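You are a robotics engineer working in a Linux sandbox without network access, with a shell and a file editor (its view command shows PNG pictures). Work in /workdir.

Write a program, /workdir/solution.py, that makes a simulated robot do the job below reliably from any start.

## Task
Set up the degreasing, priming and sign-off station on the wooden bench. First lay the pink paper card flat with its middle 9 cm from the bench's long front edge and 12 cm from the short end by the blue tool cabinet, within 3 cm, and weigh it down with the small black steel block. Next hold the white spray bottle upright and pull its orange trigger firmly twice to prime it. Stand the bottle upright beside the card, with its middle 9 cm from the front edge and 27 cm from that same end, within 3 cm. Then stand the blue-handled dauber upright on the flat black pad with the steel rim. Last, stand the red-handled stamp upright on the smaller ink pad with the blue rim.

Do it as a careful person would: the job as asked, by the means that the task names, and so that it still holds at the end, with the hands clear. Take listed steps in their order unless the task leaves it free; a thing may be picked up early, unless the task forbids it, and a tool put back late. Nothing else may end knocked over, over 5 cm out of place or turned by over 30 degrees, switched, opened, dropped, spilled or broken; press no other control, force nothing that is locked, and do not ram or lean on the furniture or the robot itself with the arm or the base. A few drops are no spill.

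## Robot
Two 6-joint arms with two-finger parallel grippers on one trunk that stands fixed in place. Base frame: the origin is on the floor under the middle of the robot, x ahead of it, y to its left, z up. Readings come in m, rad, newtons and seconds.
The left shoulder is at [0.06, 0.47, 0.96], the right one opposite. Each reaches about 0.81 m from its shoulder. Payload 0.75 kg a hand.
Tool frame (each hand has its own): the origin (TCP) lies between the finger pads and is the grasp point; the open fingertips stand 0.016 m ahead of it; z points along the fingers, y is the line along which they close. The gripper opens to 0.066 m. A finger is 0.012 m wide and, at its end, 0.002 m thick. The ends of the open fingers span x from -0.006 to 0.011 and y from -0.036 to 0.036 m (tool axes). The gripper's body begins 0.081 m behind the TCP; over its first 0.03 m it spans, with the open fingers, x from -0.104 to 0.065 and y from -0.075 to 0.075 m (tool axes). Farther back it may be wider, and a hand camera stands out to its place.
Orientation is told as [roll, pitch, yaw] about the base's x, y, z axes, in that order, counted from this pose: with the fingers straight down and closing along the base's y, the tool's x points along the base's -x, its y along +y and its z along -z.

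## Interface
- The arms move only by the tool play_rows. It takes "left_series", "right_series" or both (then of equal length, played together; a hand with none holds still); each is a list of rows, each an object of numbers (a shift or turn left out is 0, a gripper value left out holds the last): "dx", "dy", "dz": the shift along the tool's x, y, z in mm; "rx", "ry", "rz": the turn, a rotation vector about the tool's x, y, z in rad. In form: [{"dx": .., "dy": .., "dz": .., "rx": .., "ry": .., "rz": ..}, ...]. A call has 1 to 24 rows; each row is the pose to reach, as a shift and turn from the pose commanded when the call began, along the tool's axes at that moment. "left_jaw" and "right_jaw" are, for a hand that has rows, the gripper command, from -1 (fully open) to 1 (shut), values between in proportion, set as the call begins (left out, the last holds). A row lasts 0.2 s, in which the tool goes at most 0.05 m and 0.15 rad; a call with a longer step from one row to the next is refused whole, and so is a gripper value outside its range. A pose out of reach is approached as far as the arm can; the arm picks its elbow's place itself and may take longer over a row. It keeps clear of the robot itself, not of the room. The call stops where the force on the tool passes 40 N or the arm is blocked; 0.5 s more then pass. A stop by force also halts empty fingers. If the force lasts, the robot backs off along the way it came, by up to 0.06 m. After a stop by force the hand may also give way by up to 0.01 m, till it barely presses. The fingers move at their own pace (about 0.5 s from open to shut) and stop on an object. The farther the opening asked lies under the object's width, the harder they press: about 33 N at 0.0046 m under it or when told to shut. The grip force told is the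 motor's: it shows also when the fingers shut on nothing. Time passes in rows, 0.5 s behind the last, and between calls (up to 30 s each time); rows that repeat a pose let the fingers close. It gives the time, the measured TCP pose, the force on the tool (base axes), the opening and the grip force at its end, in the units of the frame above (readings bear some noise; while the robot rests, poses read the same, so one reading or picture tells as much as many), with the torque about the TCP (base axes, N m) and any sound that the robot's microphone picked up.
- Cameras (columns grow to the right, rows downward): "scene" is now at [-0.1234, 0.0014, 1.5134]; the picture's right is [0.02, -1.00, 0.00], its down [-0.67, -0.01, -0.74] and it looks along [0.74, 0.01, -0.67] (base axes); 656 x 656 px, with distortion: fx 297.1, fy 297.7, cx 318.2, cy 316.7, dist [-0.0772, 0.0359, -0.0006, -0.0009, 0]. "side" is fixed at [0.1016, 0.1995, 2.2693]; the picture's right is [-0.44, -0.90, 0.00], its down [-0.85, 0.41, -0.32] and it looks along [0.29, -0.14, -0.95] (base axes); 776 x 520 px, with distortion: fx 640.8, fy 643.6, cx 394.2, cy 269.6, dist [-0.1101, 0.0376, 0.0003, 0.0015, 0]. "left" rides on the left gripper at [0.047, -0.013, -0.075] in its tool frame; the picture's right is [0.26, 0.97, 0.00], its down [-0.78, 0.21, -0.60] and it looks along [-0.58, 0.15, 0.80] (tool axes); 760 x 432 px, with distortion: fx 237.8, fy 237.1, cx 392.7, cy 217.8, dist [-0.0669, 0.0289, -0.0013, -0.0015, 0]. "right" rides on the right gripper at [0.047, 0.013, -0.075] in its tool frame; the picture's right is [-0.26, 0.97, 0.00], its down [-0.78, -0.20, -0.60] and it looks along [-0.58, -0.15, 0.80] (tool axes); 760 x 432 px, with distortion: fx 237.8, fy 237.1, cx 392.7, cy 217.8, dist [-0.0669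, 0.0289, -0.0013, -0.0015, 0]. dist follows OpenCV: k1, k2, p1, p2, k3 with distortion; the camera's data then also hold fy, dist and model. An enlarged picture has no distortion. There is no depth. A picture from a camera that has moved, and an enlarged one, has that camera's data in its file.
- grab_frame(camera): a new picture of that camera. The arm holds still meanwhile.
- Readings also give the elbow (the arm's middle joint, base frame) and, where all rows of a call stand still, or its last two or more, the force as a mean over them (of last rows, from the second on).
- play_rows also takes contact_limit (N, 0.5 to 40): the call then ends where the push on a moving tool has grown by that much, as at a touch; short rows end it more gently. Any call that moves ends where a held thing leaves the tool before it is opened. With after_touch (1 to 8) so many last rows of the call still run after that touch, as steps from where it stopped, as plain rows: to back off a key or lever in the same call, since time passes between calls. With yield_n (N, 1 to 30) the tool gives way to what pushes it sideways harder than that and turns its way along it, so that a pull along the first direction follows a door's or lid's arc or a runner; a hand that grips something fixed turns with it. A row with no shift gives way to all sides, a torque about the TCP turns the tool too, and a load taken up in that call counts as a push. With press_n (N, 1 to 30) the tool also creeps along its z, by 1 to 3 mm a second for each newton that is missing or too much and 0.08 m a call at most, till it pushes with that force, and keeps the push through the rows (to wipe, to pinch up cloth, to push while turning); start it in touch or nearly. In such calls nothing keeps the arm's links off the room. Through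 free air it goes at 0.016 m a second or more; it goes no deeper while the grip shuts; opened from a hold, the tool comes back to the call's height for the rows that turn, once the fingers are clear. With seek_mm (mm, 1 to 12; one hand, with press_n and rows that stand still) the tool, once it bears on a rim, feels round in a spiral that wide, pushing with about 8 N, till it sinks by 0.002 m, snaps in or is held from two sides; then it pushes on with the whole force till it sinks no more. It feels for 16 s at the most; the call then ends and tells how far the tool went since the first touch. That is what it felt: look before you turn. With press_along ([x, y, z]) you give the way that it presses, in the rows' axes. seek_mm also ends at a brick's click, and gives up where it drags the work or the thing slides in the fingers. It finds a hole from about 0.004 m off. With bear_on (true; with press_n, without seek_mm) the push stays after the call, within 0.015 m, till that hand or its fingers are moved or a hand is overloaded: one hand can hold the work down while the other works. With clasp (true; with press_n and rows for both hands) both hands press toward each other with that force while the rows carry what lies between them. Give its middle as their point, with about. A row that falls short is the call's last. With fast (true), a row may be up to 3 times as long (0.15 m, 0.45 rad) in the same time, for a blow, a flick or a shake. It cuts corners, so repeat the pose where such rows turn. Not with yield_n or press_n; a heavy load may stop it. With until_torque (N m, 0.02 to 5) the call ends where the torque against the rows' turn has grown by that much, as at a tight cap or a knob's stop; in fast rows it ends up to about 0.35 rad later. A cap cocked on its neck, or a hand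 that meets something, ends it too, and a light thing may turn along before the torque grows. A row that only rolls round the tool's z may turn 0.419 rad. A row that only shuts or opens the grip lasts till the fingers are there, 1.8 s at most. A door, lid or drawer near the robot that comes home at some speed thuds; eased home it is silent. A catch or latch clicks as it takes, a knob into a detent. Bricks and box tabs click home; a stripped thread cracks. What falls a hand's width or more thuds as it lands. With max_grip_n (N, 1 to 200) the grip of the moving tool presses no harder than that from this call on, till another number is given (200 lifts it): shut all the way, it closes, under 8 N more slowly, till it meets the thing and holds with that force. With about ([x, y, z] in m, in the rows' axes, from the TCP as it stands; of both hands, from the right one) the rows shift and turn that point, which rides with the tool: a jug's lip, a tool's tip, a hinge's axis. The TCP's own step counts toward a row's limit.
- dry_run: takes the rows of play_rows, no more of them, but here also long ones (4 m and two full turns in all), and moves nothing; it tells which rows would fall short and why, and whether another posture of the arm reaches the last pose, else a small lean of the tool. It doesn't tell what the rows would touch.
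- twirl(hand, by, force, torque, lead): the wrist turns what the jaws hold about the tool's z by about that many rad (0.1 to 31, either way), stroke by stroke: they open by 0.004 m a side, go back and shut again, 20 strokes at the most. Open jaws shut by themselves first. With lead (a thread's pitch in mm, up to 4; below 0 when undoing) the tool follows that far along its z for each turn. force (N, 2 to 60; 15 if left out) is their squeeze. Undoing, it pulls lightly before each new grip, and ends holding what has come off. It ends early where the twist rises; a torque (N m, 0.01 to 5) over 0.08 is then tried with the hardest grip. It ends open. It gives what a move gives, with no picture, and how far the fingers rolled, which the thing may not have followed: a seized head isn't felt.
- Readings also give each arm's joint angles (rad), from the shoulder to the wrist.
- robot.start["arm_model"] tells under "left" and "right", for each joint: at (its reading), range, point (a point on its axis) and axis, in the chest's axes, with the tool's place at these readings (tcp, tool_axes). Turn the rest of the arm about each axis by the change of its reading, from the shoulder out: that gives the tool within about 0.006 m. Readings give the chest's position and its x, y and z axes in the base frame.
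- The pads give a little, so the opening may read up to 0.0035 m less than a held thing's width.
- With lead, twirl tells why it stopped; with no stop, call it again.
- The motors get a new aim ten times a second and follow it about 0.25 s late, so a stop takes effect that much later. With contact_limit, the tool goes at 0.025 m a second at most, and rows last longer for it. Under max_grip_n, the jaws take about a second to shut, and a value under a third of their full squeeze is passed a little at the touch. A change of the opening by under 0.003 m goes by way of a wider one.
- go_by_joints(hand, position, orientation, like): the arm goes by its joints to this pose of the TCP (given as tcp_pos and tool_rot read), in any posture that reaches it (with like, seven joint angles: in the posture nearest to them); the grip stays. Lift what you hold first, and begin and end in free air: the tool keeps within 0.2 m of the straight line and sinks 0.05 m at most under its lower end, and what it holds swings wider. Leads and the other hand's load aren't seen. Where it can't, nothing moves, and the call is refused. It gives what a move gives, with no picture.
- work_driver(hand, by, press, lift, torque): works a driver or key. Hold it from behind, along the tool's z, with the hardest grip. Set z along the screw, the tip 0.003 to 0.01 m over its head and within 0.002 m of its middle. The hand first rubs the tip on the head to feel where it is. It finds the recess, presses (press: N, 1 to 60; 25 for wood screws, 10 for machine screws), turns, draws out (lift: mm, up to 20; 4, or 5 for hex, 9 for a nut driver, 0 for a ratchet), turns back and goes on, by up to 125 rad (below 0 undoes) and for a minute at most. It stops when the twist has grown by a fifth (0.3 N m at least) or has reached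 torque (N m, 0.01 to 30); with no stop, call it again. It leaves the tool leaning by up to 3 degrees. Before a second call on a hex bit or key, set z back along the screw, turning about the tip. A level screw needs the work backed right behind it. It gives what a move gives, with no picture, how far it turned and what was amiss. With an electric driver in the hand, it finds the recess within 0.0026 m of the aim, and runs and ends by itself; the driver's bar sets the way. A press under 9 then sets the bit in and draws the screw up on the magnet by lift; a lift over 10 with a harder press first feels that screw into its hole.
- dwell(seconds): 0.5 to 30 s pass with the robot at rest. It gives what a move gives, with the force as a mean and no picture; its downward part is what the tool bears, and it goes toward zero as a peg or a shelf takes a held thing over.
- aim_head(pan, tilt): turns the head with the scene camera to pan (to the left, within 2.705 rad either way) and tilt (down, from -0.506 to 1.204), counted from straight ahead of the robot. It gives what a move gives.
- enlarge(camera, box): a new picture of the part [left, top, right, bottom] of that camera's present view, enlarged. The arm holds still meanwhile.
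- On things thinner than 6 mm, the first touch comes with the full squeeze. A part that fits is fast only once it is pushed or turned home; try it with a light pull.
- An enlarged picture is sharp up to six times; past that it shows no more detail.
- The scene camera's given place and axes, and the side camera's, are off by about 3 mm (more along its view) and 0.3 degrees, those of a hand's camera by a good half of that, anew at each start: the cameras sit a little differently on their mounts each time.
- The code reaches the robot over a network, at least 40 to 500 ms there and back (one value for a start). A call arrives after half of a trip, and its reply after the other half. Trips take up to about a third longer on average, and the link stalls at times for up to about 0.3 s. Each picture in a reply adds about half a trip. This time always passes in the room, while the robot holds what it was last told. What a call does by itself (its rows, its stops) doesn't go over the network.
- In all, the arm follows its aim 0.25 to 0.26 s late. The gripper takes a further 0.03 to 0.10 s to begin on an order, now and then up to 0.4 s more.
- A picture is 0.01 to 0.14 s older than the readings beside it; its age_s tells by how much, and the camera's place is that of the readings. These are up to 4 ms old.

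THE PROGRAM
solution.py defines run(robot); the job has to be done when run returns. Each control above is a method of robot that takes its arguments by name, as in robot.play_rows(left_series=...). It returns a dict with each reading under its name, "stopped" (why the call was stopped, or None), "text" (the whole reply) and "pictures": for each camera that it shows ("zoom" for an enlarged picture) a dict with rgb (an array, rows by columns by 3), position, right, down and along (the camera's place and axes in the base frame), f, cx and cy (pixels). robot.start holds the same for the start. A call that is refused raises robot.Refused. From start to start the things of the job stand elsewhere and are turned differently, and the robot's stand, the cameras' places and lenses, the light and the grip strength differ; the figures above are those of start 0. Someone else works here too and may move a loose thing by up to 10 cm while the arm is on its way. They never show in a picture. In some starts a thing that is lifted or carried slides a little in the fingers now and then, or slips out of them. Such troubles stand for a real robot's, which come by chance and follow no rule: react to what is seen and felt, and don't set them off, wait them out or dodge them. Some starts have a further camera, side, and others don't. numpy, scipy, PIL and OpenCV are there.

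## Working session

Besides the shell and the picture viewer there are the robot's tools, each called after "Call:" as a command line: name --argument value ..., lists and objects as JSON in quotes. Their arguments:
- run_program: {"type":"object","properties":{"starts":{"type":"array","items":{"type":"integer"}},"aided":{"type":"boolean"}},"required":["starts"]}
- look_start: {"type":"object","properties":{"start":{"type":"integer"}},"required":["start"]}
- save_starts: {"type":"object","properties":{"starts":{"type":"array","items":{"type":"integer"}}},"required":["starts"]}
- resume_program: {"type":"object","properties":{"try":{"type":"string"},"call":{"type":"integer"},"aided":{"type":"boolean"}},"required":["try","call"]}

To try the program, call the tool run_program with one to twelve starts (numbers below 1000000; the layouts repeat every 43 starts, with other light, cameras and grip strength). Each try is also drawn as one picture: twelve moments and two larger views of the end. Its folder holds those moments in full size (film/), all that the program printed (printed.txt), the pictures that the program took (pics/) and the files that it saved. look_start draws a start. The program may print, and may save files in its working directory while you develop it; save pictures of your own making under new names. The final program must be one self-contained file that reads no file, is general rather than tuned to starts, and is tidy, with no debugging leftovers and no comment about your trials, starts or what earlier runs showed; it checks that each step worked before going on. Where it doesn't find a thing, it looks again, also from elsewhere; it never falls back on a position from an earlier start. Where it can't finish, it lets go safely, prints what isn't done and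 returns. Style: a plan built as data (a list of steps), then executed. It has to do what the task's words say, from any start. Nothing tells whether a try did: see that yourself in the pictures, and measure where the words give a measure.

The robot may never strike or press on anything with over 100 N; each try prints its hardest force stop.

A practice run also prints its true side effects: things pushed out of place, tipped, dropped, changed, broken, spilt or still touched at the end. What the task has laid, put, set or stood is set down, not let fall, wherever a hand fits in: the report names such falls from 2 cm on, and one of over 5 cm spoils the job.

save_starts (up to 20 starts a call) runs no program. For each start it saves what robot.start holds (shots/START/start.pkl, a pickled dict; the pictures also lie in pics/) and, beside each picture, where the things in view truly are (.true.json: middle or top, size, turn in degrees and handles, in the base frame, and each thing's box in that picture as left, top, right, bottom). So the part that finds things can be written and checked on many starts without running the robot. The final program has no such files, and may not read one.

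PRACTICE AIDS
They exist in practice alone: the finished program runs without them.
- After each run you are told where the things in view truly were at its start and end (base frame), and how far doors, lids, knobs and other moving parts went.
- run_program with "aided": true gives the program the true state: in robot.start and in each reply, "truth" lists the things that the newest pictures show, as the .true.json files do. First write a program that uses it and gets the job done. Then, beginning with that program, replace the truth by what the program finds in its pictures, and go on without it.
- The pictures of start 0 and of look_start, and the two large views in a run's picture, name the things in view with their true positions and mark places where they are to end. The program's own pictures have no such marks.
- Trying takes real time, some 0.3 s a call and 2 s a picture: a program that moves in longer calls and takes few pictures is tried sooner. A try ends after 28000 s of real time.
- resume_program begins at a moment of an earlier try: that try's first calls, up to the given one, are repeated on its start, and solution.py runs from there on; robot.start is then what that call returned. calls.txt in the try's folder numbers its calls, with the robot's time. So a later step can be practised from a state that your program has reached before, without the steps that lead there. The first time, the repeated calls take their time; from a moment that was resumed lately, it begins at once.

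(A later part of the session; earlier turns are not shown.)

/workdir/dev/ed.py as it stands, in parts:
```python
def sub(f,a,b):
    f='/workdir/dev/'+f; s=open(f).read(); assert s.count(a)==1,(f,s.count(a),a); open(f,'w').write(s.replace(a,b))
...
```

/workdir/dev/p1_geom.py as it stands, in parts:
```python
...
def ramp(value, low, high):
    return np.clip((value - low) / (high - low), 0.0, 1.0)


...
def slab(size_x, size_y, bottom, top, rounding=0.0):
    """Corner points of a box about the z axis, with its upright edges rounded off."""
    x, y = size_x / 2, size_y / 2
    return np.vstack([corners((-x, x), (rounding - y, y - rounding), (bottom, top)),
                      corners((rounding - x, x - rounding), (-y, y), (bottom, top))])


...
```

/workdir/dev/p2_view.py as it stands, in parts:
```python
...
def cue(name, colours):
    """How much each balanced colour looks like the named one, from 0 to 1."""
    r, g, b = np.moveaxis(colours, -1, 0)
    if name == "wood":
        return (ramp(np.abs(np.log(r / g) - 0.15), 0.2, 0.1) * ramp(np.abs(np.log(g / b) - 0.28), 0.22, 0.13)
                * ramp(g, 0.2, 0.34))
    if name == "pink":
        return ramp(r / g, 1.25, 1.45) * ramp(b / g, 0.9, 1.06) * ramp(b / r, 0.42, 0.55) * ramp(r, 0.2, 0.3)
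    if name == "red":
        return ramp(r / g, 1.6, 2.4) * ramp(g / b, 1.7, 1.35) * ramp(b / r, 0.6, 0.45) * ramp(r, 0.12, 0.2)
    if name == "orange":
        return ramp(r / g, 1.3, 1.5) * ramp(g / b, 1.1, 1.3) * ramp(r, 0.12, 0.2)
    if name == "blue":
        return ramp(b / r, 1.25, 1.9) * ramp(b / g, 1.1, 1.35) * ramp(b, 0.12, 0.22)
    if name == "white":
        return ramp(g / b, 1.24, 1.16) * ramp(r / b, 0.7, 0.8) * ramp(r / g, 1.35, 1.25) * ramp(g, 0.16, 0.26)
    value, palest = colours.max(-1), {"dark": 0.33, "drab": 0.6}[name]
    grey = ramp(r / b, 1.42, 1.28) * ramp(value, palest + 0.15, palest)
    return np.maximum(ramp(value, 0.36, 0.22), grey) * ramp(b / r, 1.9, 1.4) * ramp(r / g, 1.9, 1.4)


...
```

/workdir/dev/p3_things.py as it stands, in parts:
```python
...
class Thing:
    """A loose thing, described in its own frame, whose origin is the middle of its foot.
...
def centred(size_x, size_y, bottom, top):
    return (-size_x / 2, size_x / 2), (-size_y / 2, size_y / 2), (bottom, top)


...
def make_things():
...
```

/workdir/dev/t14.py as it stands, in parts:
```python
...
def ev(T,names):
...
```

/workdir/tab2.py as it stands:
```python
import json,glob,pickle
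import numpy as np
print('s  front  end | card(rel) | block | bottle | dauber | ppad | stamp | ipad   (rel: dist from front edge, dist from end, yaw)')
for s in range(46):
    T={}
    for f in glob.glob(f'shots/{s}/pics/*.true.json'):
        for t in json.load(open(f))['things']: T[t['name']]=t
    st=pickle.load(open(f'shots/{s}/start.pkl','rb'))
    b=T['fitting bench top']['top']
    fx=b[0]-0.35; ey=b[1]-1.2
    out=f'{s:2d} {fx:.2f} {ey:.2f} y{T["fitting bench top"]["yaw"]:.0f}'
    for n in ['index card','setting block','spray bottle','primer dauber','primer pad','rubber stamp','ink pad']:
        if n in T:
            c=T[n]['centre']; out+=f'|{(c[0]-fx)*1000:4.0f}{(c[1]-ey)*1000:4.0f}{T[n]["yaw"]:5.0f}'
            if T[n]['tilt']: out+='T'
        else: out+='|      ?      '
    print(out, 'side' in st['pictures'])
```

```bash
cd /workdir; cat dev/p7_steps.py; cat dev/dbg.py; cat dev/t7.py; cat dev/t14.py; cat dev/tr2.sh; cat dev/build.sh
```

```text
# ---------------------------------------------------------------- the steps

CARD_PLACE = (0.09, 0.12)
BOTTLE_PLACE = (0.09, 0.27)
TRIGGER = np.array([0.044, 0.0, 0.208])
PULL_DEPTH = 0.043
CARD_PRESS = 6.0
# How far a push on the trigger swings the held bottle's foot toward its nozzle.
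SWING = 0.008


def is_at(room, thing, place, within=0.027):
    return not room.holder(thing) and length(room.bench.inverse().apply(thing.pose.p)[:2] - place) < within


def slide_to(room, card, place):
    """Slides the card over the bench under two fingertips, and looks and corrects until it is there."""
    pad = room.things["ink pad"]
    pad_place = pad.foot(pad.home)

    def choose():
        goals = goals_about(room.bench.apply([*place, 0]), [card.pose.yaw], (0.009, 0.017))
        return choose_move(room, card, [(goal, liking + 25 * min(card.foot(goal).spacing(pad_place), 0.0))
                                        for goal, liking in goals])

    for thing in room.loose(card):
        if not thing.flat and not thing.tall and card.foot().spacing(thing.foot()) < -0.01:
            shift(room, thing, way_aside(room, thing, [card.foot(upright(room.bench.apply([*place, 0]), card.pose.yaw))]))
    move = make_way(room, card, choose)
    reach_for(room, card, move, clear_by=0.2)
    arm, unloaded = move.arm, move.arm.sag
    arm.move(card.pose * move.grip, 0.02, sag=unloaded - arm.bearing(CARD_PRESS))
    try:
        for _ in range(4):
            move.grip = card.pose.inverse() * arm.pose
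            on_card = (np.abs(move.grip.apply(FINGERTIP)) < card.foot().half - 0.004)[:2].all()
            if length(card.pose.p - move.goal.p) < 0.004 or not on_card:
                break
            ways = free_ways(room, card, upright(move.goal.p, card.pose.yaw), 0.0)
            path = next((path for way in ways if (path := path_along(room, card, move, way)) is not None), None)
            if path is None:
                break
            arm.follow(path, 0.05)
            card.pose = upright([*(arm.pose * move.grip.inverse()).p[:2], card.pose.p[2]], card.pose.yaw)
            if not room.watch(arm, card):
                break
    finally:
        arm.move(arm.pose.shifted(UP * 0.004), sag=unloaded)
        arm.move(arm.pose.shifted(UP * 0.045))
    if not room.watch(arm, card):
        raise Trouble("the card is not to be seen")


def is_home(room, thing):
    if thing.home is None:
        return True
    angle = (thing.pose.yaw - thing.home.yaw + thing.symmetry / 2) % thing.symmetry - thing.symmetry / 2
    return not room.holder(thing) and length((thing.pose.p - thing.home.p)[:2]) < 0.046 and abs(angle) < 0.47


def put_back(room, thing):
    """Puts a thing that was set aside back near where it stood, as clear of the card as can be."""
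    card, bottle = room.things["card"], room.things["bottle"]
    bottle_place = bottle.foot(upright(room.bench.apply([*BOTTLE_PLACE, 0]), bottle.pose.yaw))
    goals = goals_about(thing.home.p, thing.home.yaw + np.array([-0.36, -0.18, 0, 0.18, 0.36]), (0.02, 0.03, 0.04), 5.0)
    goals = [(goal, liking + 40 * min(thing.foot(goal).spacing(card.foot()), 0.004)
              + 10 * min(thing.foot(goal).spacing(bottle_place), 0.0)) for goal, liking in goals]
    shift(room, thing, make_way(room, thing, lambda: choose_move(room, thing, goals)))
    if is_home(room, thing):
        thing.home = None


def stands_on(room, thing, base):
    x, y, z = base.pose.inverse().apply(thing.pose.p)
    half_x, half_y, _ = base.foot().half
    return not room.holder(thing) and abs(x) < half_x - 0.022 and abs(y) < half_y - 0.016 and z > base.height - 0.003


def stand_on(room, thing, base):
    """Stands the thing near the middle of the base: lengthwise on a pad, and clear of the ink pad on the card."""
    def choose():
        middle, yaws = base.pose.apply(UP * base.height), base.pose.yaw + np.radians(ALL_ROUND)
        if base.name == "card":
            pad = room.things["ink pad"]
            goals = [(goal, liking + 30 * min(thing.foot(goal).spacing(pad.foot(pad.home)), 0.02))
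                     for goal, liking in goals_about(middle, yaws[::3], (0.008, 0.016))]
        else:
            goals = [(goal, liking - 0.4 * np.sin(goal.yaw - base.pose.yaw) ** 2)
                     for goal, liking in goals_about(middle, yaws, (0.009,), 40.0)]
        return choose_move(room, thing, goals)

    shift(room, thing, make_way(room, thing, choose, base))


def bottle_goals(room, bottle, place, short_by=0.0):
    """Goals at the place and, liked far less, on the way there, from where the other hand can go on."""
    place = room.bench.apply([*place, 0]) - short_by * bottle.pose.R[:, 0] * [1, 1, 0]
    yaws = bottle.pose.yaw + np.radians(np.arange(-50, 51, 10))
    goals = goals_about(place, yaws, (0.014,))
    for share in np.linspace(0.2, 1.0, 5):
        stop = place + share * (bottle.pose.p - place) * [1, 1, 0]
        goals += [(goal, -0.9 - 3 * length(stop - place)) for goal, _ in goals_about(stop, yaws)]
    return goals


def trigger_touch(bottle_pose):
    """The pose of a shut hand whose fingertips touch the trigger from the front."""
    return bottle_pose * Pose(TRIGGER, tool_turn(np.pi, np.radians(85), True)) * Pose(-FINGERTIP)


def sight_trigger(room, view, bottle):
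    """Puts the held bottle's place right, sideways, in height and in turn, by its orange parts as seen from the front."""
    orange = Thing("spray head", [part for part in bottle.parts if part[0] == "orange"], bottle.boxes, bottle.mark)
    silhouette = Silhouette(view, orange, bottle.pose, room.bench)
    sideways = bottle.pose.R[:, 1]
    twists = np.array([[*sideways, 0, 0, 0], [*UP, 0, 0, 0], [*(-20 * TRIGGER[0] * sideways), *(20 * UP)]]) * 0.001
    pose = silhouette.climb(bottle.pose, twists, (6, 3, 1, 0.5), 0.025)[1]
    if silhouette.sighting(pose).fit < GOOD_FIT:
        raise Trouble("the trigger is not to be seen")
    holder = room.holder(bottle)
    bottle.pose, holder.grip = pose, pose.inverse() * holder.pose


def is_primed(room, bottle, pulls, place):
    return room.pulls >= pulls


def prime(room, bottle, pulls, place):
    """One hand holds the bottle up by its neck, over its place; the other presses the trigger home."""
    def choose():
        grips, goals = HOLDS["bottle"].grips(), bottle_goals(room, bottle, place, SWING)
        from_behind = grips[grips.R[:, 0, 2] > 0]
        touches = trigger_touch(stack([goal for goal, _ in goals]).shifted(UP * 0.02))
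        holder = room.holder(bottle) or min(room.arms.values(), key=lambda arm: arm.shoulder @ bottle.pose.R[:, 0])
        eases = comfort(room, room.other(holder), touches, OPEN, moved=bottle)
        goals = [(goal, liking + ease) for (goal, liking), ease in zip(goals, eases) if np.isfinite(ease)]
        return choose_move(room, bottle, goals, [holder], from_behind)

    move = make_way(room, bottle, choose)
    carry(room, bottle, move)
    hand = room.other(move.arm)

    def short_of_trigger(distance):
        return trigger_touch(bottle.pose) * Pose(-UP * distance)

    hand.set_gap(OPEN)
    room.look_from(hand, hand.joints_for(short_of_trigger(0.075))[0])
    hand.settle(short_of_trigger(0.04), 0.006)
    sight_trigger(room, room.look(hand), bottle)
    hand.set_gap(0.004)
    depth = PULL_DEPTH
    for _ in range(pulls + 3):
        if room.pulls >= pulls:
            break
        for distance in 0.025, 0.012:
            hand.settle(short_of_trigger(distance), 0.003)
            sight_trigger(room, hand.picture(), bottle)
        clicks, sag, ready = room.link.clicks, hand.sag, short_of_trigger(0.025)
        hand.play(hand.line_to(short_of_trigger(-depth).shifted(UP * -0.003)), 0.08)
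        hand.move(ready, sag=sag)
        room.pulls += room.link.clicks > clicks
        depth += 0.005 * (room.link.clicks == clicks)
        move.arm.track_load()
    hand.move(short_of_trigger(0.06))
    room.park(hand)


def stand_at(room, bottle, place):
    """Stands the bottle at the place. If the hand that holds it cannot reach that far, the other one takes over."""
    if room.holder(bottle):
        set_down(room, room.holder(bottle))
    if not is_at(room, bottle, place, within=0.022):
        shift(room, bottle, make_way(room, bottle, lambda: choose_move(room, bottle, bottle_goals(room, bottle, place))))


@dataclass
class Step:
    """`do` and `check` are called with the room, the things that `names` lists, and `details`."""
    words: str
    do: callable
    check: callable
    names: tuple
    details: tuple = ()


PLAN = [
    Step("lay the card at its place", slide_to, is_at, ("card",), (CARD_PLACE,)),
    Step("weigh the card down with the block", stand_on, stands_on, ("block", "card")),
    Step("put the ink pad back, if it was in the way", put_back, is_home, ("ink pad",)),
    Step("hold the bottle upright and pull its trigger twice", prime, is_primed, ("bottle",), (2, BOTTLE_PLACE)),
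    Step("stand the bottle beside the card", stand_at, is_at, ("bottle",), (BOTTLE_PLACE,)),
    Step("stand the dauber on the primer pad", stand_on, stands_on, ("dauber", "primer pad")),
    Step("stand the stamp on the ink pad", stand_on, stands_on, ("stamp", "ink pad")),
]


# ---------------------------------------------------------------- carrying out the plan

ROUNDS = 40
SAME_SETBACKS = 4


def clear_hands(room):
    """Sets down whatever is held, and draws both arms back."""
    for arm in sorted(room.arms.values(), key=lambda arm: bool(arm.held)):
        thing = arm.held
        if thing:
            on_bench = upright([*thing.pose.p[:2], room.bench.p[2]], thing.pose.yaw)
            try:
                aside = None if elbow_room(room, thing, on_bench) > 0.002 else way_aside(room, thing)
            except Trouble:
                aside = None
            if aside:
                shift(room, thing, aside)
            else:
                set_down(room, arm)
        cramped = room.clearance(arm, arm.joints, arm.gap)[0] < 0.012 or (room.missing() and not arm.at_rest)
        if cramped and arm.trace(arm.pose * STAND_OFF) is not None:
            arm.move(arm.pose * STAND_OFF)
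        room.park(arm)


def is_done(room, step):
    things = [room.things[name] for name in step.names]
    return all(thing.pose for thing in things) and step.check(room, *things, *step.details)


def next_step(room):
    """The first step whose check fails. The things of the steps before it are then left alone."""
    done = list(itertools.takewhile(lambda step: is_done(room, step), PLAN))
    room.finished = [room.things[step.names[0]] for step in done]
    return PLAN[len(done)] if len(done) < len(PLAN) else None


def carry_out_plan(room):
    """Works on the first step that is not done, round by round, until a last look at everything finds none.

    After a setback, the hands are cleared and everything is looked at anew.
    """
    in_doubt = False
    for _ in range(ROUNDS):
        try:
            if in_doubt or not next_step(room):
                clear_hands(room)
                room.take_stock()
                in_doubt = False
            if room.missing():
                raise Trouble(f"the {room.missing()[0].name} was not found")
            step = next_step(room)
            if not step:
                return
            things = [room.things[name] for name in step.names]
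            if any(arm.held not in (None, things[0]) for arm in room.arms.values()):
                clear_hands(room)
            step.do(room, *things, *step.details)
        except Moved as news:
            print(f"Planning anew: {news}.")
        except Trouble as trouble:
            print(f"Setback: {trouble}.")
            room.setbacks[str(trouble)] += 1
            in_doubt = True
            if room.setbacks[str(trouble)] == SAME_SETBACKS:
                break
    raise Trouble("there were too many setbacks")


def run(robot):
    room = Room(robot)
    try:
        room.survey()
        carry_out_plan(room)
    except Trouble as trouble:
        print(f"Stopping: {trouble}.")
        for _ in range(3):
            try:
                clear_hands(room)
                break
            except Trouble as further:
                print(f"While clearing the hands: {further}.")
    undone = [step.words for step in PLAN if not is_done(room, step)]
    print("Not done: " + "; ".join(undone) + "." if undone else "All steps are done.")


import pickle, traceback, time as _time, functools
np.set_printoptions(suppress=True, linewidth=200, precision=3, legacy="1.25")
_NM={'index card':'card','setting block':'block','spray bottle':'bottle','primer dauber':'dauber','rubber stamp':'stamp','ink pad':'ink pad','primer pad':'primer pad'}
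_G={'n':0,'truth':{},'room':None,'pic':0}
_F=open('trace.txt','w')
def note(*a): print(f"[{_G['n']}]",*a,file=_F,flush=True)
def mm(v): return (np.array(v)*1000).round(1)
_call=Link.call
def _dcall(self,control,**k):
    _G['n']+=1
    r=_call(self,control,**k); _G['last']=r
    for t in r.get('truth') or []:
        if t['name'] in _NM: _G['truth'][_NM[t['name']]]=t
    if control in('play_rows','dwell'):
        h='left' if 'left_series' in k else 'right'
        extra={a:b for a,b in r.items() if not a.startswith(('left','right','chest','head')) and a not in('text','time','pictures','truth','stopped','stops so far')}
        o={a:(np.round(b,2) if not isinstance(b,bool) else b) for a,b in k.items() if 'series' not in a}
        note(control[:4],h[0],len(k.get(h+'_series',[])),o or '','t',r['time'],'F',r[h+'_force'],'gap',r[h+'_finger_gap'],r[h+'_grasp_force'],r['stopped'] or '',extra or '')
    return r
Link.call=_dcall
_play=Arm.play
def _dplay(self,path,*a,**k):
    r=_play(self,path,*a,**k); e=self.pose_at(np.array(path)[-1]).twist_to(self.pose)
    note('   at',mm(self.pose.p-[0,0,.9]),'miss',mm(e[:3]),np.degrees(e[3:]).round(1),'dq',mm(self.joints-np.array(path)[-1]).round(0),'lead',mm(self.command-self.joints+self.error[:6]).round(0))
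    return r
Arm.play=_dplay
_look=Arm.look
def _dlook(self,*a):
    p=self.pose; t=_time.process_time(); v=_look(self,*a); e=p.twist_to(self.pose); _G['pic']+=1
    note('look',self.side,'UNMATCHED' if self.strayed>1e-4 else '', 'fix',mm(e[:3]),np.degrees(e[3:]).round(1),'err',mm(self.error).round(0),round(_time.process_time()-t,1))
    if v is not None and _G['room']:
        rm=_G['room']
        pickle.dump(dict(view=v.__dict__|{'pose':(v.pose.p,v.pose.R)},side=self.side,tool=(self.pose.p,self.pose.R),gap=self.gap,held=self.held and self.held.name,grip=self.grip and (self.grip.p,self.grip.R),bench=(rm.bench.p,rm.bench.R),things={n:(t.pose.p,t.pose.R) for n,t in rm.things.items() if t.pose},truth=dict(_G['truth'])),open(f"look{_G['n']:03d}.pkl",'wb'))
    return v
Arm.look=_dlook
_recheck=Room.recheck
def _drecheck(self,view,thing,refine=True):
    b=thing.pose; r=_recheck(self,view,thing,refine); t=_G['truth'].get(thing.name); head=view.pose.p[2]>1.45
    e=mm(thing.pose.p-t['centre'])[:2] if t else None
    if (refine and not head) or r==GONE or length(thing.pose.p-b.p)>0.006 or (t and length(e)>16 and r==SEEN):
        s=_G.get('s'); note('  head' if head else '  hand',thing.name,r,s and (round(s.fit,2),round(s.in_view,2)),'moved',mm(thing.pose.p-b.p)[:2],round(np.degrees(b.twist_to(thing.pose)[5])),'true',e)
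    return r
Room.recheck=_drecheck
_fit=fit_thing
def fit_thing(*a,**k):
    _G['s']=_fit(*a,**k); return _G['s']
_search=Room.search
def _dsearch(self,view,thing,*a):
    p=_search(self,view,thing,*a); t=_G['truth'].get(thing.name)
    if _G['n']>8 or p is None or (t and length(p.p[:2]-t['centre'][:2])>0.015): note('  search',thing.name,'head' if view.pose.p[2]>1.45 else 'hand',p and mm(p.p),'true',t and (mm(t['centre']),t.get('tilt')))
    return p
Room.search=_dsearch
_slide=Room.measure_slide
def _dslide(self,view,arm):
    _slide(self,view,arm); t=_G['truth'].get(arm.held.name)
    note('  slid',mm(arm.slid),'z',mm(arm.held.pose.p[2]-.9),'true',t and (mm(t['foot_top_z'][0]-.9),t['tilt'],mm(arm.held.pose.p-t['centre'])[:2]))
Room.measure_slide=_dslide
_init=Room.__init__
def _dinit(self,robot):
    _init(self,robot); _G['room']=self
    for t in robot.start.get('truth') or []:
        if t['name'] in _NM: _G['truth'][_NM[t['name']]]=t
Room.__init__=_dinit
_choose=choose_move
def choose_move(room,thing,*a,**k):
    t=_time.process_time(); _G['quiet']=True
    try: m=_choose(room,thing,*a,**k)
    except Trouble: note('choose',thing.name,'NONE',[n for n,x in room.things.items() if x.pose is None],round(_time.process_time()-t,1)); raise
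    finally: _G['quiet']=False
    z=(thing.pose*m.grip).R
    note('choose',thing.name,m.arm.side,'head',round(np.degrees(np.arctan2(z[1,2],z[0,2]))),'tilt',round(np.degrees(np.arccos(min(1,-z[2,2])))),'top',z[2,0]>0,'turn',round(np.degrees(thing.pose.twist_to(m.goal)[5])),'goal',mm(room.bench.inverse().apply(m.goal.p)),'lift',mm(m.way.p[-1,2]-m.goal.p[2]),round(_time.process_time()-t,1))
    return m
_tinit=Trouble.__init__
def _dt(self,*a):
    _tinit(self,*a)
    if not _G.get('quiet'): note('TROUBLE',*a)
Trouble.__init__=_dt

def _wrap(step):
    do=step.do
    def f(room,*a):
        note('STEP',step.words); do(room,*a)
        note('DONE',is_done(room,step),{n:(t.pose and mm(room.bench.inverse().apply(t.pose.p))[:2].round().tolist()) for n,t in room.things.items() if n in step.names})
    step.do=f
for _s in PLAN: _wrap(_s)
_sight=sight_trigger
def sight_trigger(room,view,bottle):
    b=bottle.pose; _sight(room,view,bottle); note('  trigger moved',mm(bottle.pose.p-b.p),'z',mm(bottle.pose.p[2]-.9),[(t.get('tilt'),t.get('now'),t.get('foot_top_z')) for t in _G['last'].get('truth') or [] if 'bottle' in t['name']])
_run=run
def run(robot):
    try: _run(robot)
    except Exception: note(traceback.format_exc()); raise
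# offline planning test on true layouts
exec(open('/workdir/dev/lib.py').read())
NM={'index card':'card','setting block':'block','spray bottle':'bottle','primer dauber':'dauber','rubber stamp':'stamp','ink pad':'ink pad','primer pad':'primer pad'}
def true_room(s):
    room=fake_room(s); tr={}
    for f in glob.glob(f'/workdir/shots/{s}/pics/*.true.json'):
        j=json.load(open(f))
        for t in (j if isinstance(j,list) else j['things']): tr[t['name']]=t
    top=tr['fitting bench top']; c=top.get('top') or top.get('centre')
    room.bench=upright([c[0]-0.35,c[1]-1.2,0.9],0)
    room.fixed+=[(n,Block.spanning(room.bench,*r)) for n,r in FURNISHINGS.items()]
    for k,n in NM.items():
        t=tr[k]; yaw=np.radians(t['yaw']); p=np.r_[t['centre'][:2],0.9]
        if n=='bottle': yaw-=np.pi; p[1]+=0.0025
        room.things[n].pose=upright(p,yaw)
    for arm in room.arms.values():
        P=arm.bare_pose(arm.REST)
        room.link.readings={**room.link.readings,arm.side+'_tcp_pos':P.p,arm.side+'_tool_rot':Rotation.from_matrix(P.R@FINGERS_DOWN).as_euler('xyz')}
    return room
def say(room,thing,m):
    z=(thing.pose*m.grip).R; g=room.bench.inverse().apply(m.goal.p)*1000
    lift=(m.way.p[-1,2]-m.goal.p[2])*1000; path=path_along(room,thing,m,m.way)
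    out.append(f"{thing.name[:4]} {m.arm.side[0]} h{np.degrees(np.arctan2(z[1,2],z[0,2])):.0f} t{np.degrees(np.arccos(min(1,-z[2,2]))):.0f}{'T' if z[2,0]>0 else 'b'} ({g[0]:.0f},{g[1]:.0f})"+(f" L{lift:.0f}" if lift>27 else '')+(f" n{len(m.way.p)}" if len(m.way.p)>45 else ''))
class Planned(Exception): pass
def shift(room,thing,m):
    say(room,thing,m); thing.home=thing.home or thing.pose; thing.pose=m.goal
def carry(room,thing,m,**k):
    shift(room,thing,m); raise Planned
reach_for=carry
if __name__=='__main__':
  for s in map(int,sys.argv[1:]) if len(sys.argv)>1 else range(43):
    room=true_room(s); out=[]; t0=time.time()
    for step in PLAN:
        things=[room.things[n] for n in step.names]
        try:
            for _ in range(3):
                if is_done(room,step): break
                try: step.do(room,*things,*step.details)
                except Planned: room.pulls=2*(step.do is prime or room.pulls>0)
            else: out.append('NOT DONE '+step.names[0])
        except Trouble as e: out.append('TROUBLE '+str(e))
        if step.do is put_back and things[0].foot().spacing(room.things['card'].foot())<0.003: out.append(f"overlap {things[0].foot().spacing(room.things['card'].foot())*1000:.0f}")
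        room.finished.append(things[0])
    print(s,f'{time.time()-t0:.0f}s',' | '.join(out),flush=True)
# accuracy of fits, from hands (near things) and from the head (first survey), for cue variants
exec(open('/workdir/dev/lib.py').read())
import os
hand=[]; head=[]
for run in sorted(glob.glob('/workdir/runs/01[89]*')+glob.glob('/workdir/runs/020*')):
    ds=[(f,load_look(f)) for f in sorted(glob.glob(run+'/look*.pkl'))]
    d=ds[0][1]; off=np.median([d['things'][n].p[:2]-np.array(d['truth'][n]['centre'][:2]) for n in ('card','stamp','ink pad')],axis=0)
    zs=[load_pic(f[:-4]) for f in sorted(glob.glob(run+'/pics/*zoom.png'))[1:5]]
    for z in zs: z.balance_on(d['bench'])
    head.append((os.path.basename(run),d,zs,off))
    for f,d in ds:
        for n,p in d['things'].items():
            t=d['truth'].get(n)
            if n==d['held'] or not t or length(p.p-d['tool'].p)>(0.3 if n=='bottle' else 0.17) or length(p.p[:2]-t['centre'][:2])>0.02 or d['held']=='bottle': continue
            if n=='bottle' and p.p[2]>0.905: continue
            hand.append((n,d,np.array(t['centre'][:2])+off))
def ev(T,names):
  for name in names:
    out=[]
    for n,d,true in hand:
        if n!=name: continue
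        for k,t in T.items(): t.pose=d['things'].get(k)
        th=T[n]; others=[o for o in T.values() if o is not th and o.pose is not None]
        start=Pose(np.r_[true,th.pose.p[2]],th.pose.R)
        if Silhouette(d['view'],th,start,d['bench'],others).sighting(start).in_view<0.35: continue
        g=fit_thing(d['view'],th,start,d['bench'],others); out.append((length(g.pose.p[:2]-true)*1000,g.fit))
    o=np.array(out); s=f'{name:11s} hand {len(o):3d} {np.percentile(o[:,0],[50,80,95,100]).round(1)} {np.percentile(o[:,1],[0,5,50]).round(2)}'
    out=[]
    for run,d,zs,off in head:
        for k,t in T.items(): t.pose=d['things'].get(k)
        th=T[name]; others=[o for o in T.values() if o is not th]; true=np.array(d['truth'][name]['centre'][:2])+off
        if length(th.pose.p[:2]-true)>0.02: continue
        for z in zs:
            if z.sample(th.pose.apply(th.points)[None])[1].mean()>0.7:
                g=fit_thing(z,th,th.pose,d['bench'],others); out.append((length(g.pose.p[:2]-true)*1000,g.fit))
    o=np.array(out); print(s,f'| head {len(o):3d} {np.percentile(o[:,0],[50,80,95,100]).round(1)} {np.percentile(o[:,1],[0,5,50]).round(2)}',flush=True)
if __name__=='__main__':
    old=cue; T=make_things(); ev(T,['bottle','block','stamp','dauber','ink pad','primer pad'])
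    def new(c):
        r,g,bl=np.moveaxis(c,-1,0); m=c.max(-1)
        return np.maximum(ramp(m,0.36,0.22),ramp(r/bl,1.42,1.28)*ramp(m,0.75,0.6))*ramp(bl/r,1.9,1.4)*ramp(r/g,1.9,1.4)
    cue=lambda n,c: new(c) if n in('dark','drab') else old(n,c)
    print('new'); ev(T,['block','stamp','dauber','ink pad','primer pad'])
    T['primer pad'].parts[0]=('dark',T['primer pad'].parts[0][1]); ev(T,['primer pad'])
#!/bin/bash
# compact trace: tr2.sh run from to
bash /workdir/dev/tr.sh "$@" | sed -E 's/ F \[[^]]*\] gap/ g/; s/ t [0-9.]+//; s/ err \[.*//; s/\. / /g; s/\.\]/]/g; s/ dq \[.*lead/ L/' | awk '/ play /{p=$0; next} /\] at /{sub(/^\[[0-9]+\] at/,"",$0); print p $0; p=""; next} {if(p!="")print p; p=""; print}' | cut -c1-170
#!/bin/bash
# usage: build.sh [extra files appended after the parts]
cd /workdir; cat dev/p[0-9]_*.py "$@" > solution.py; python3 -c "import ast;ast.parse(open('solution.py').read())"
```

```bash
cd /workdir; cat dev/lib.py; ls runs | tail -30; cat > dev/t16.py <<'E'
__name__='x'
exec(open('/workdir/dev/t14.py').read().replace("glob.glob('/workdir/runs/020*')","glob.glob('/workdir/runs/02[01]*')"))
T=make_things(); ev(T,['ink pad','dauber'])
def mk(top=(0.082,0.052),z=(0.012,0.013),rim=(0.09,0.06,0.001,0.01)):
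    T=make_things()
    T['ink pad']=Thing("ink pad",[("blue", slab(*rim, 0.003)), ("drab", slab(*top,*z))],[centred(0.09, 0.06, 0, 0.014)], ("blue", 0.01, 0.09))
    return T
print('82x52'); ev(mk(),['ink pad'])
print('84x54'); ev(mk((0.084,0.054)),['ink pad'])
print('82x52 z10'); ev(mk(z=(0.01,0.013)),['ink pad'])
old=cue
def nb(c):
    r,g,b=np.moveaxis(c,-1,0)
    return ramp(b / r, 1.15, 1.6) * ramp(b / g, 1.05, 1.25) * ramp(b, 0.12, 0.22)
cue=lambda n,c: nb(c) if n=='blue' else old(n,c)
print('loose blue'); ev(mk(),['ink pad','dauber'])
E
python3 dev/t16.py
```

```text
import glob,pickle,json,sys,time
for _f in sorted(glob.glob('/workdir/dev/p[0-9]_*.py')): exec(compile(open(_f).read(),_f,'exec'))
np.set_printoptions(suppress=True,linewidth=200,legacy="1.25")
def read_pose(r,h): return Pose(np.array(r[h+'_tcp_pos']),Rotation.from_euler('xyz',r[h+'_tool_rot']).as_matrix()@FINGERS_DOWN)

def load_pic(path):
    j=json.load(open(path+'.json')); j['rgb']=cv2.imread(path+'.png')[...,::-1].copy(); return View(j)
class _R: pass
def fake_room(s):
    r=_R(); r.start=pickle.load(open(f'/workdir/shots/{s%43}/start.pkl','rb')); return Room(r)
def overlay(v,th,pose,bench,size=220,others=()):
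    s=Silhouette(v,th,pose,bench,others,slack=0.015)
    im=np.clip(s.colours[...,::-1]*300,0,255).astype(np.uint8).copy(); L=s.labels(pose)
    e=(L!=np.roll(L,1,0))|(L!=np.roll(L,1,1)); im[e]=(0,255,0); im[~s.seen]//=2; im=im[::-1,::-1]
    k=size/max(im.shape); im=cv2.resize(im,None,fx=k,fy=k); o=np.zeros((size,size,3),np.uint8); o[:im.shape[0],:im.shape[1]]=im[:size,:size]
    return o
def load_look(f):
    d=pickle.load(open(f,'rb')); v=View.__new__(View); v.__dict__.update(d['view']); v.pose=Pose(*v.pose); d['view']=v
    d['tool']=Pose(*d['tool']); d['bench']=Pose(*d['bench']); d['grip']=d['grip'] and Pose(*d['grip']); d['things']={n:Pose(*p) for n,p in d['things'].items()}
    return d
006_start1
006_start2
006_start3
007_start0
008_start8
009_start1
010_start7
011_start7
012_start7
013_start41
014_start41
015_start41
016_start41
017_start41
018_start0
019_start2
019_start3
019_start4
019_start9
020_start12
020_start21
020_start34
020_start5
020_start8
020_start9
021_start20
021_start34
021_start39
021_start5
021_start8Traceback (most recent call last):
  File "/workdir/dev/t16.py", line 2, in <module>
    exec(open('/workdir/dev/t14.py').read().replace("glob.glob('/workdir/runs/020*')","glob.glob('/workdir/runs/02[01]*')"))
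    ~~~~^^^^^^^^^^^^^^^^^^^^^^^^^^^^^^^^^^^^^^^^^^^^^^^^^^^^^^^^^^^^^^^^^^^^^^^^^^^^^^^^^^^^^^^^^^^^^^^^^^^^^^^^^^^^^^^^^^^^
  File "<string>", line 7, in <module>
KeyError: 'ink pad'
```

```bash
cd /workdir; sed -i "s/for n in ('card','stamp','ink pad')\],axis=0)/for n in ('card','stamp','ink pad') if n in d['things'] and n in d['truth']],axis=0)/" dev/t14.py; sed -i "s/        th=T\[name\]; others=\[o for o in T.values() if o is not th\]; true=/        if T[name].pose is None or name not in d['truth']: continue\n        th=T[name]; others=[o for o in T.values() if o is not th and o.pose is not None]; true=/" dev/t14.py; timeout 550 python3 dev/t16.py
```

```text
ink pad     hand  92 [1.8 2.3 3.8 8.4] [0.14 0.43 0.62] | head  30 [1.6 2.8 4.  4.4] [0.56 0.58 0.69]
dauber      hand  34 [4.  6.5 8.1 8.5] [0.66 0.67 0.86] | head  34 [ 6.3  8.9 10.1 10.5] [0.69 0.71 0.77]
82x52
ink pad     hand  91 [ 2.2  2.9  5.3 12.8] [0.18 0.47 0.63] | head  30 [2.5 3.8 4.6 5.8] [0.61 0.64 0.75]
84x54
ink pad     hand  91 [ 3.2  3.9  4.8 10.9] [0.48 0.54 0.64] | head  30 [3.3 4.8 5.8 6.5] [0.66 0.68 0.81]
82x52 z10
ink pad     hand  91 [ 2.3  3.9  6.8 14. ] [0.16 0.49 0.63] | head  30 [3.9 5.5 6.5 7.5] [0.66 0.68 0.79]
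loose blue
ink pad     hand  91 [2.1 2.8 4.2 9.2] [0.55 0.62 0.74] | head  30 [2.6 3.8 5.1 5.8] [0.72 0.73 0.81]
dauber      hand  34 [4.  6.3 8.2 8.5] [0.75 0.77 0.92] | head  34 [ 5.9  9.  10.3 11. ] [0.77 0.79 0.83]
```

```bash
cd /workdir; python3 - <<'E'
exec(open('/workdir/dev/ed.py').read())
sub('/workdir/dev/p2_view.py','ramp(b / r, 1.25, 1.9) * ramp(b / g, 1.1, 1.35) * ramp(b, 0.12, 0.22)','ramp(b / r, 1.15, 1.6) * ramp(b / g, 1.05, 1.25) * ramp(b, 0.12, 0.22)')
E
cat dev/ed.py; cat > dev/t16.py <<'E'
__name__='x'
exec(open('/workdir/dev/t14.py').read().replace("glob.glob('/workdir/runs/020*')","glob.glob('/workdir/runs/02[01]*')"))
T=make_things(); ev(T,['ink pad','dauber','stamp','block','primer pad','card','bottle'])
E
timeout 550 python3 dev/t16.py; python3 tab2.py | head -50
```

```text
def sub(f,a,b):
    f='/workdir/dev/'+f; s=open(f).read(); assert s.count(a)==1,(f,s.count(a),a); open(f,'w').write(s.replace(a,b))
def between_marks(f,start,end,new):
    f='/workdir/dev/'+f; s=open(f).read(); assert s.count(start)==1,(f,start); i=s.index(start); j=s.index(end,i+len(start)) if end else len(s)
    open(f,'w').write(s[:i]+new+s[j:])
ink pad     hand  92 [1.8 2.3 3.8 8.4] [0.14 0.43 0.62] | head  30 [1.6 2.8 4.  4.4] [0.56 0.58 0.69]
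dauber      hand  34 [4.  6.5 8.1 8.5] [0.66 0.67 0.86] | head  34 [ 6.3  8.9 10.1 10.5] [0.69 0.71 0.77]
stamp       hand  98 [1.7 2.6 3.7 6.6] [0.54 0.73 0.87] | head  32 [1.1 1.9 2.3 2.6] [0.75 0.77 0.85]
block       hand 138 [ 1.9  3.1  3.9 18.5] [0.44 0.67 0.87] | head  32 [1.8 3.1 4.2 4.7] [0.86 0.87 0.92]
primer pad  hand  20 [ 5.4  7.2  9.2 11. ] [0.79 0.82 0.96] | head  33 [4.8 6.9 7.5 7.7] [0.82 0.88 0.96]
card        hand 205 [1.7 2.6 3.3 9.8] [0.57 0.88 0.94] | head  31 [0.8 1.4 2.  2.2] [0.9  0.9  0.95]
bottle      hand  88 [ 3.   5.5  9.6 20.2] [0.33 0.51 0.82] | head  31 [5.8 6.4 7.2 7.8] [0.91 0.92 0.93]
s  front  end | card(rel) | block | bottle | dauber | ppad | stamp | ipad   (rel: dist from front edge, dist from end, yaw)
 0 0.38 -0.35 y-90|  85 265  180|  71  23   18|  38 405   90|  41 722   98| 133 481  -98| 201 183  151| 217 103  176 True
 1 0.38 -0.40 y-90|  73 280  180|  88  16   99|  40 426   90|  35 684  -39|  45 564  166| 161  68 -132| 261 102   49 True
 2 0.38 -0.25 y-90|  47 156 -180|  50  30 -180|  66 425   90|  40 648  171|  98 556   89| 286  29  128| 250 270  -25 True
 3 0.38 -0.35 y-90|  53 167 -180|  54  21   13|  35 338   90|  48 780  -35|  33 572  -87|  48  85  -10| 260 118  170 True
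 4 0.43 -0.35 y-90|  68 267 -180|  50  30 -180| 119 380   90|  47 649  -64| 130 576  -93| 291  37 -128| 118 113  -78 True
 5 0.43 -0.40 y-90|  77 252  180|  50  30  180|  38 469   90| 151 743   39| 110 610  -69| 283  53   36| 120 115   73 True
 6 0.38 -0.30 y-90|  76 295 -180| 115  22  165| 118 401   90| 113 800 -115|  94 584  161| 234  72  -39|  98 135 -140 True
 7 0.38 -0.35 y-90|  60 211  180|  85  13   -4| 105 352   90| 131 691  -62| 110 515  -59| 238 104  -27| 256 273  -23 True
 8 0.48 -0.45 y-90|  87 270 -180|  50  30 -180|  42 368   90|  64 724   59|  92 602 -117|  85 149  125| 253 216  -83 True
 9 0.38 -0.45 y-90|  54 232  180|  50  30  180|  47 427   90| 107 819  170|  71 587  -49|  29  97   79| 178  42  -74 True
10 0.38 -0.35 y-90|  54 232  180|  72  22    0|  79 349   90| 168 752   69|  52 535  -53| 100 135   24| 234 111    4 True
11 0.43 -0.35 y-90|  63 172  180|  50  30  180|  72 381   90|  82 683  152|  80 571   30|  89  79   -4| 272 175  -67 True
12 0.38 -0.40 y-90|  51 186 -180|  86  19  107|  60 357   90| 121 654  130| 128 512  -80| 218  46  121| 183 162  174 True
13 0.38 -0.45 y-90| 114 278 -180|  77  17 -118|  80 430   90| 106 811  172|  48 671  102|  68 106   90| 283 258  -54 True
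14 0.38 -0.35 y-90|  92 207  180|  70  22  -23|  56 338   90| 109 663   18| 111 507  -23|  60  95   70| 273  84 -167 True
15 0.43 -0.40 y-90|  46 227 -180|  31  14  176|  75 341   90| 105 788 -134|  99 676  117| 149 133   56| 259 235   39 True
16 0.38 -0.35 y-90|  50 249  180|  82  28   -8|  30 412   90| 139 672   23|  65 554    4| 226 102  -94| 200 207   95 True
17 0.33 -0.20 y-90|  64 208 -180|  50  30 -180| 116 370   90|  34 648   77| 118 500 -140| 261  35 -145| 233 240   57 True
18 0.38 -0.45 y-90|  56 123 -180|  20  18  -89| 101 384   90|  88 770  175|  84 504 -168| 165  61   18| 277 138  -48 True
19 0.38 -0.35 y-90|  54 177  180|  39  20 -167|  90 341   90| 177 764 -158|  82 527 -148| 269  86  169| 279 163   12 True
20 0.38 -0.35 y-90|  47 116  180|  52  20   51|  33 287   90|  81 582  133|  56 476 -109| 280  84  -51| 235 273   -3 True
21 0.38 -0.35 y-90|  90 280 -180|  69  27  168|  50 397   90|  45 695  118| 132 670   90| 221 147  109|  78 105 -172 True
22 0.43 -0.40 y-90|  53 254  180|  91  25   -5|  94 360   90|  88 691  177| 116 521   69|  68 145  -48| 267 104  124 True
23 0.33 -0.35 y-90|  59 166 -180|  90  20  143|  83 343   90|  19 694  124|  73 485   78| 165 128   92| 249 232 -142 True
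24 0.43 -0.30 y-90|  56 118 -180|  50  30 -180|  69 324   90|  50 745   56|  98 526  -30| 182 184 -176| 246  57 -105 True
25 0.38 -0.45 y-90|  66 201  180|  99  21 -118|  76 355   90|  33 661  145|  39 474   90| 167 127   84| 258 258    6 True
26 0.38 -0.35 y-90|  58 141 -180|  50  30 -180|  88 386   90|  71 738   25|  79 530   -1|  57  78  171| 268 113   38 True
27 0.38 -0.35 y-90|  80 192  180|  50  30  180|  36 360   90| 149 674   52| 133 467   92|  97 105  106| 234 208  -60 True
28 0.33 -0.35 y-90|  50 247  180|  52  16   91|  63 407   90|  18 649   15|  93 518  180| 117  57 -130| 271 204  103 True
29 0.43 -0.35 y-90|  61 159  180|  80  21 -107|  96 382   90| 150 731   -3|  41 533 -177| 291  81   16| 213 176  -65 True
30 0.33 -0.35 y-90|  55 204  180|  59  14  173|  40 322   90|  42 673  106|  43 502   99| 264  27 -176| 292 170   85 True
31 0.38 -0.45 y-90|  50 207 -180|  39  21 -149|  24 364   90|  62 763 -180| 112 528  -43| 147  70   61| 236 252   54 True
32 0.38 -0.35 y-90|  62 254  180|  53  24  -17|  68 402   90|  26 721  -20|  58 604    7| 100 141  170| 257 181   -8 True
33 0.33 -0.35 y-90|  58 208 -180|  67  17  149| 100 322   90| 159 739  -93| 119 568  -47| 215  62  106| 210 256 -147 True
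34 0.38 -0.35 y-90|  49 101  180|  24  24  -87|  31 316   90|  98 747 -159|  56 485 -123| 212  30  140| 286 154   36 True
35 0.38 -0.35 y-90|  68 233 -180|  50  30 -180|  87 340   90|  60 810  -46| 115 496   32| 116 113   29| 214 168  111 True
36 0.33 -0.35 y-90|  63 179  180| 101  19  -75|  59 438   90| 189 710   88|  59 637  -18| 166 154  -82| 266 122  -62 True
37 0.43 -0.40 y-90|  51 140 -180|  73  18   -6|  87 384   90|  28 694   67| 121 532  144| 197  48  163| 282 205   56 True
38 0.43 -0.35 y-90|  79 262 -180|  50  30 -180|  75 376   90|  57 660  -64|  83 518  114| 136  51  -94| 112 150   17 True
39 0.38 -0.40 y-90|  64 105  180|  75  15   -6|  54 367   90| 125 593  103|  39 592  -97| 154  86   99| 277 102   15 True
40 0.33 -0.30 y-90|  55 180  180|  76  13 -175|  47 351   90| 111 724   50| 100 532  178| 127  75  171| 277 204 -161 True
41 0.33 -0.35 y-90|  70 220 -180|  50  30 -180| 101 319   90|  56 762  -12|  93 567   17| 188  94  115|  91 129 -168 True
42 0.33 -0.35 y-90|  58 238  180|  50  30  180|  84 419   90|  52 751   59| 127 612  -81| 256  28  -33| 235 156   88 True
43 0.38 -0.35 y-90|  85 265  180|  71  23   18|  38 405   90|  41 722   98| 133 481  -98| 201 183  151| 217 103  176 True
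44 0.38 -0.40 y-90|  73 280  180|  88  16   99|  40 426   90|  35 684  -39|  45 564  166| 161  68 -132| 261 102   49 True
45 0.38 -0.25 y-90|  47 156 -180|  50  30 -180|  66 425   90|  40 648  171|  98 556   89| 286  29  128| 250 270  -25 TrueTraceback (most recent call last):
  File "<stdin>", line 2, in <module>
  File "<string>", line 2, in sub
FileNotFoundError: [Errno 2] No such file or directory: '/workdir/dev//workdir/dev/p2_view.py'
```

```bash
cd /workdir; python3 - <<'E'
exec(open('/workdir/dev/ed.py').read())
sub('p2_view.py','ramp(b / r, 1.25, 1.9) * ramp(b / g, 1.1, 1.35) * ramp(b, 0.12, 0.22)','ramp(b / r, 1.15, 1.6) * ramp(b / g, 1.05, 1.25) * ramp(b, 0.12, 0.22)')
E
sed -i "s/'ink pad','dauber','stamp','block','primer pad','card','bottle'/'ink pad','dauber'/" dev/t16.py; timeout 550 python3 dev/t16.py; ls runs/021_start5; cat runs/021_start5/printed.txt; bash dev/tr2.sh 021_start5 0 999 | grep -v "look right fix\|look left fix\|play [rl]\|slid" | head -120
```

```text
ink pad     hand  92 [1.8 2.3 3.8 9.8] [0.25 0.58 0.73] | head  30 [1.5 2.6 4.1 5.1] [0.66 0.67 0.76]
dauber      hand  34 [4.  6.3 8.2 8.5] [0.75 0.77 0.92] | head  34 [ 5.9  9.  10.3 11. ] [0.77 0.79 0.83]
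calls.txt
film
film.png
look010.pkl
look012.pkl
look020.pkl
look022.pkl
look024.pkl
look031.pkl
look034.pkl
look036.pkl
look038.pkl
look043.pkl
look046.pkl
look048.pkl
look050.pkl
look055.pkl
look057.pkl
look060.pkl
look064.pkl
look066.pkl
look068.pkl
look072.pkl
look074.pkl
look076.pkl
look081.pkl
look086.pkl
look088.pkl
pics
printed.txt
solution.py
trace.txt
Setback: the right hand does not see the ink pad.
Planning anew: the ink pad is not where it was.
Setback: no way was found to move the ink pad.
Setback: no way was found to move the ink pad.
Setback: no way was found to move the ink pad.
Setback: no way was found to move the ink pad.
Stopping: there were too many setbacks.
Not done: put the ink pad back, if it was in the way; hold the bottle upright and pull its trigger twice; stand the bottle beside the card; stand the dauber on the primer pad; stand the stamp on the ink pad.
[7] STEP lay the card at its place
[7] choose card NONE [] 0.0
[7] choose card NONE ['stamp'] 0.0
[7] choose card right head 10 tilt 30 top False turn 0 goal [73 120 0] lift 0.0 0.6
[7] choose ink pad right head 73 tilt 30 top True turn -29 goal [220 220 0] lift 26.0 0.1
[12] hand ink pad gone (0.39, 1.0) moved [0 0] 0 true [3.3 -2]
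[13] TROUBLE the right hand does not see the ink pad
[18] STEP lay the card at its place
[18] choose card NONE [] 0.0
[18] choose card NONE ['stamp'] 0.0
[18] choose card right head -10 tilt 30 top False turn 0 goal [73 120 0] lift 0.0 0.5
[18] choose ink pad right head 73 tilt 30 top True turn -29 goal [220 220 0] lift 26.0 0.1
[20] hand ink pad seen (0.45, 1.0) moved [-0.7 0.5] 0 true [2.7 -1.2]
[22] hand ink pad seen (0.52, 1.0) moved [-0.5 0] 0 true [2.2 -1.2]
[24] hand ink pad seen (0.54, 1.0) moved [0.5 -0.5] 0 true [2.7 -1.7]
[43] hand ink pad seen (0.57, 1.0) moved [-0.6 2] 0 true [3.1 -0.3]
[43] choose card right head -10 tilt 30 top False turn 0 goal [73 120 0] lift 0.0 0.6
[46] hand card seen (0.95, 1.0) moved [-0.3 -0.2] 0 true [3.8 -1.6]
[48] hand card seen (0.94, 0.92) moved [0 0] 0 true [3.8 -1.6]
[50] hand card seen (0.93, 0.84) moved [-0.5 0] 0 true [3.3 -1.6]
[55] hand card seen (0.92, 0.76) moved [6.8 16.9] 1 true [3.5 -2.1]
[57] hand card seen (0.92, 0.76) moved [-0.1 0.8] 0 true [4.4 -1]
[60] hand card seen (0.93, 0.7) moved [-1.9 -3.3] -1 true [3.5 -2.3]
[60] DONE True {'card': [72.0, 117.0]}
[60] STEP weigh the card down with the block
[60] choose block right head -4 tilt 30 top True turn 4 goal [55.6 117 1] lift 26.0 0.6
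[64] hand block seen (0.81, 1.0) moved [0.4 -0.9] 4 true [2.9 -3.2]
[66] hand block seen (0.86, 1.0) moved [-1.6 -0.8] 0 true [1.3 -4]
[68] hand block seen (0.85, 1.0) moved [0 0.5] -2 true [1.3 -3.5]
[81] hand block seen (0.84, 1.0) moved [1 -2.1] 0 true [1.8 -2.1]
[81] DONE True {'card': [72.0, 117.0], 'block': [60.0, 115.0]}
[81] STEP put the ink pad back, if it was in the way
[81] choose ink pad right head 45 tilt 30 top True turn 39 goal [155.8 113.7 0] lift 26.0 0.3
[86] hand ink pad seen (0.51, 1.0) moved [-0.3 -0.3] -1 true [2.7 -0.7]
[88] hand ink pad gone (0.26, 0.98) moved [0 0] 0 true [-12.3 -53.7]
[89] head ink pad gone (0.4, 0.93) moved [0 0] 0 true [-12.3 -53.7]
[89] search ink pad head [674.3 -126.5 900] true (array([668., -126., 907]), 0)
[89] TROUBLE the ink pad is not where it was
[89] STEP put the ink pad back, if it was in the way
[89] choose ink pad NONE [] 0.1
[89] choose ink pad NONE ['stamp'] 0.1
[89] TROUBLE no way was found to move the ink pad
[94] STEP put the ink pad back, if it was in the way
[94] choose ink pad NONE [] 0.1
[94] choose ink pad NONE ['stamp'] 0.1
[94] TROUBLE no way was found to move the ink pad
[98] STEP put the ink pad back, if it was in the way
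[98] choose ink pad NONE [] 0.1
[98] choose ink pad NONE ['stamp'] 0.1
[98] TROUBLE no way was found to move the ink pad
[102] STEP put the ink pad back, if it was in the way
[102] choose ink pad NONE [] 0.1
[102] choose ink pad NONE ['stamp'] 0.1
[102] TROUBLE no way was found to move the ink pad
[102] TROUBLE there were too many setbacks
```

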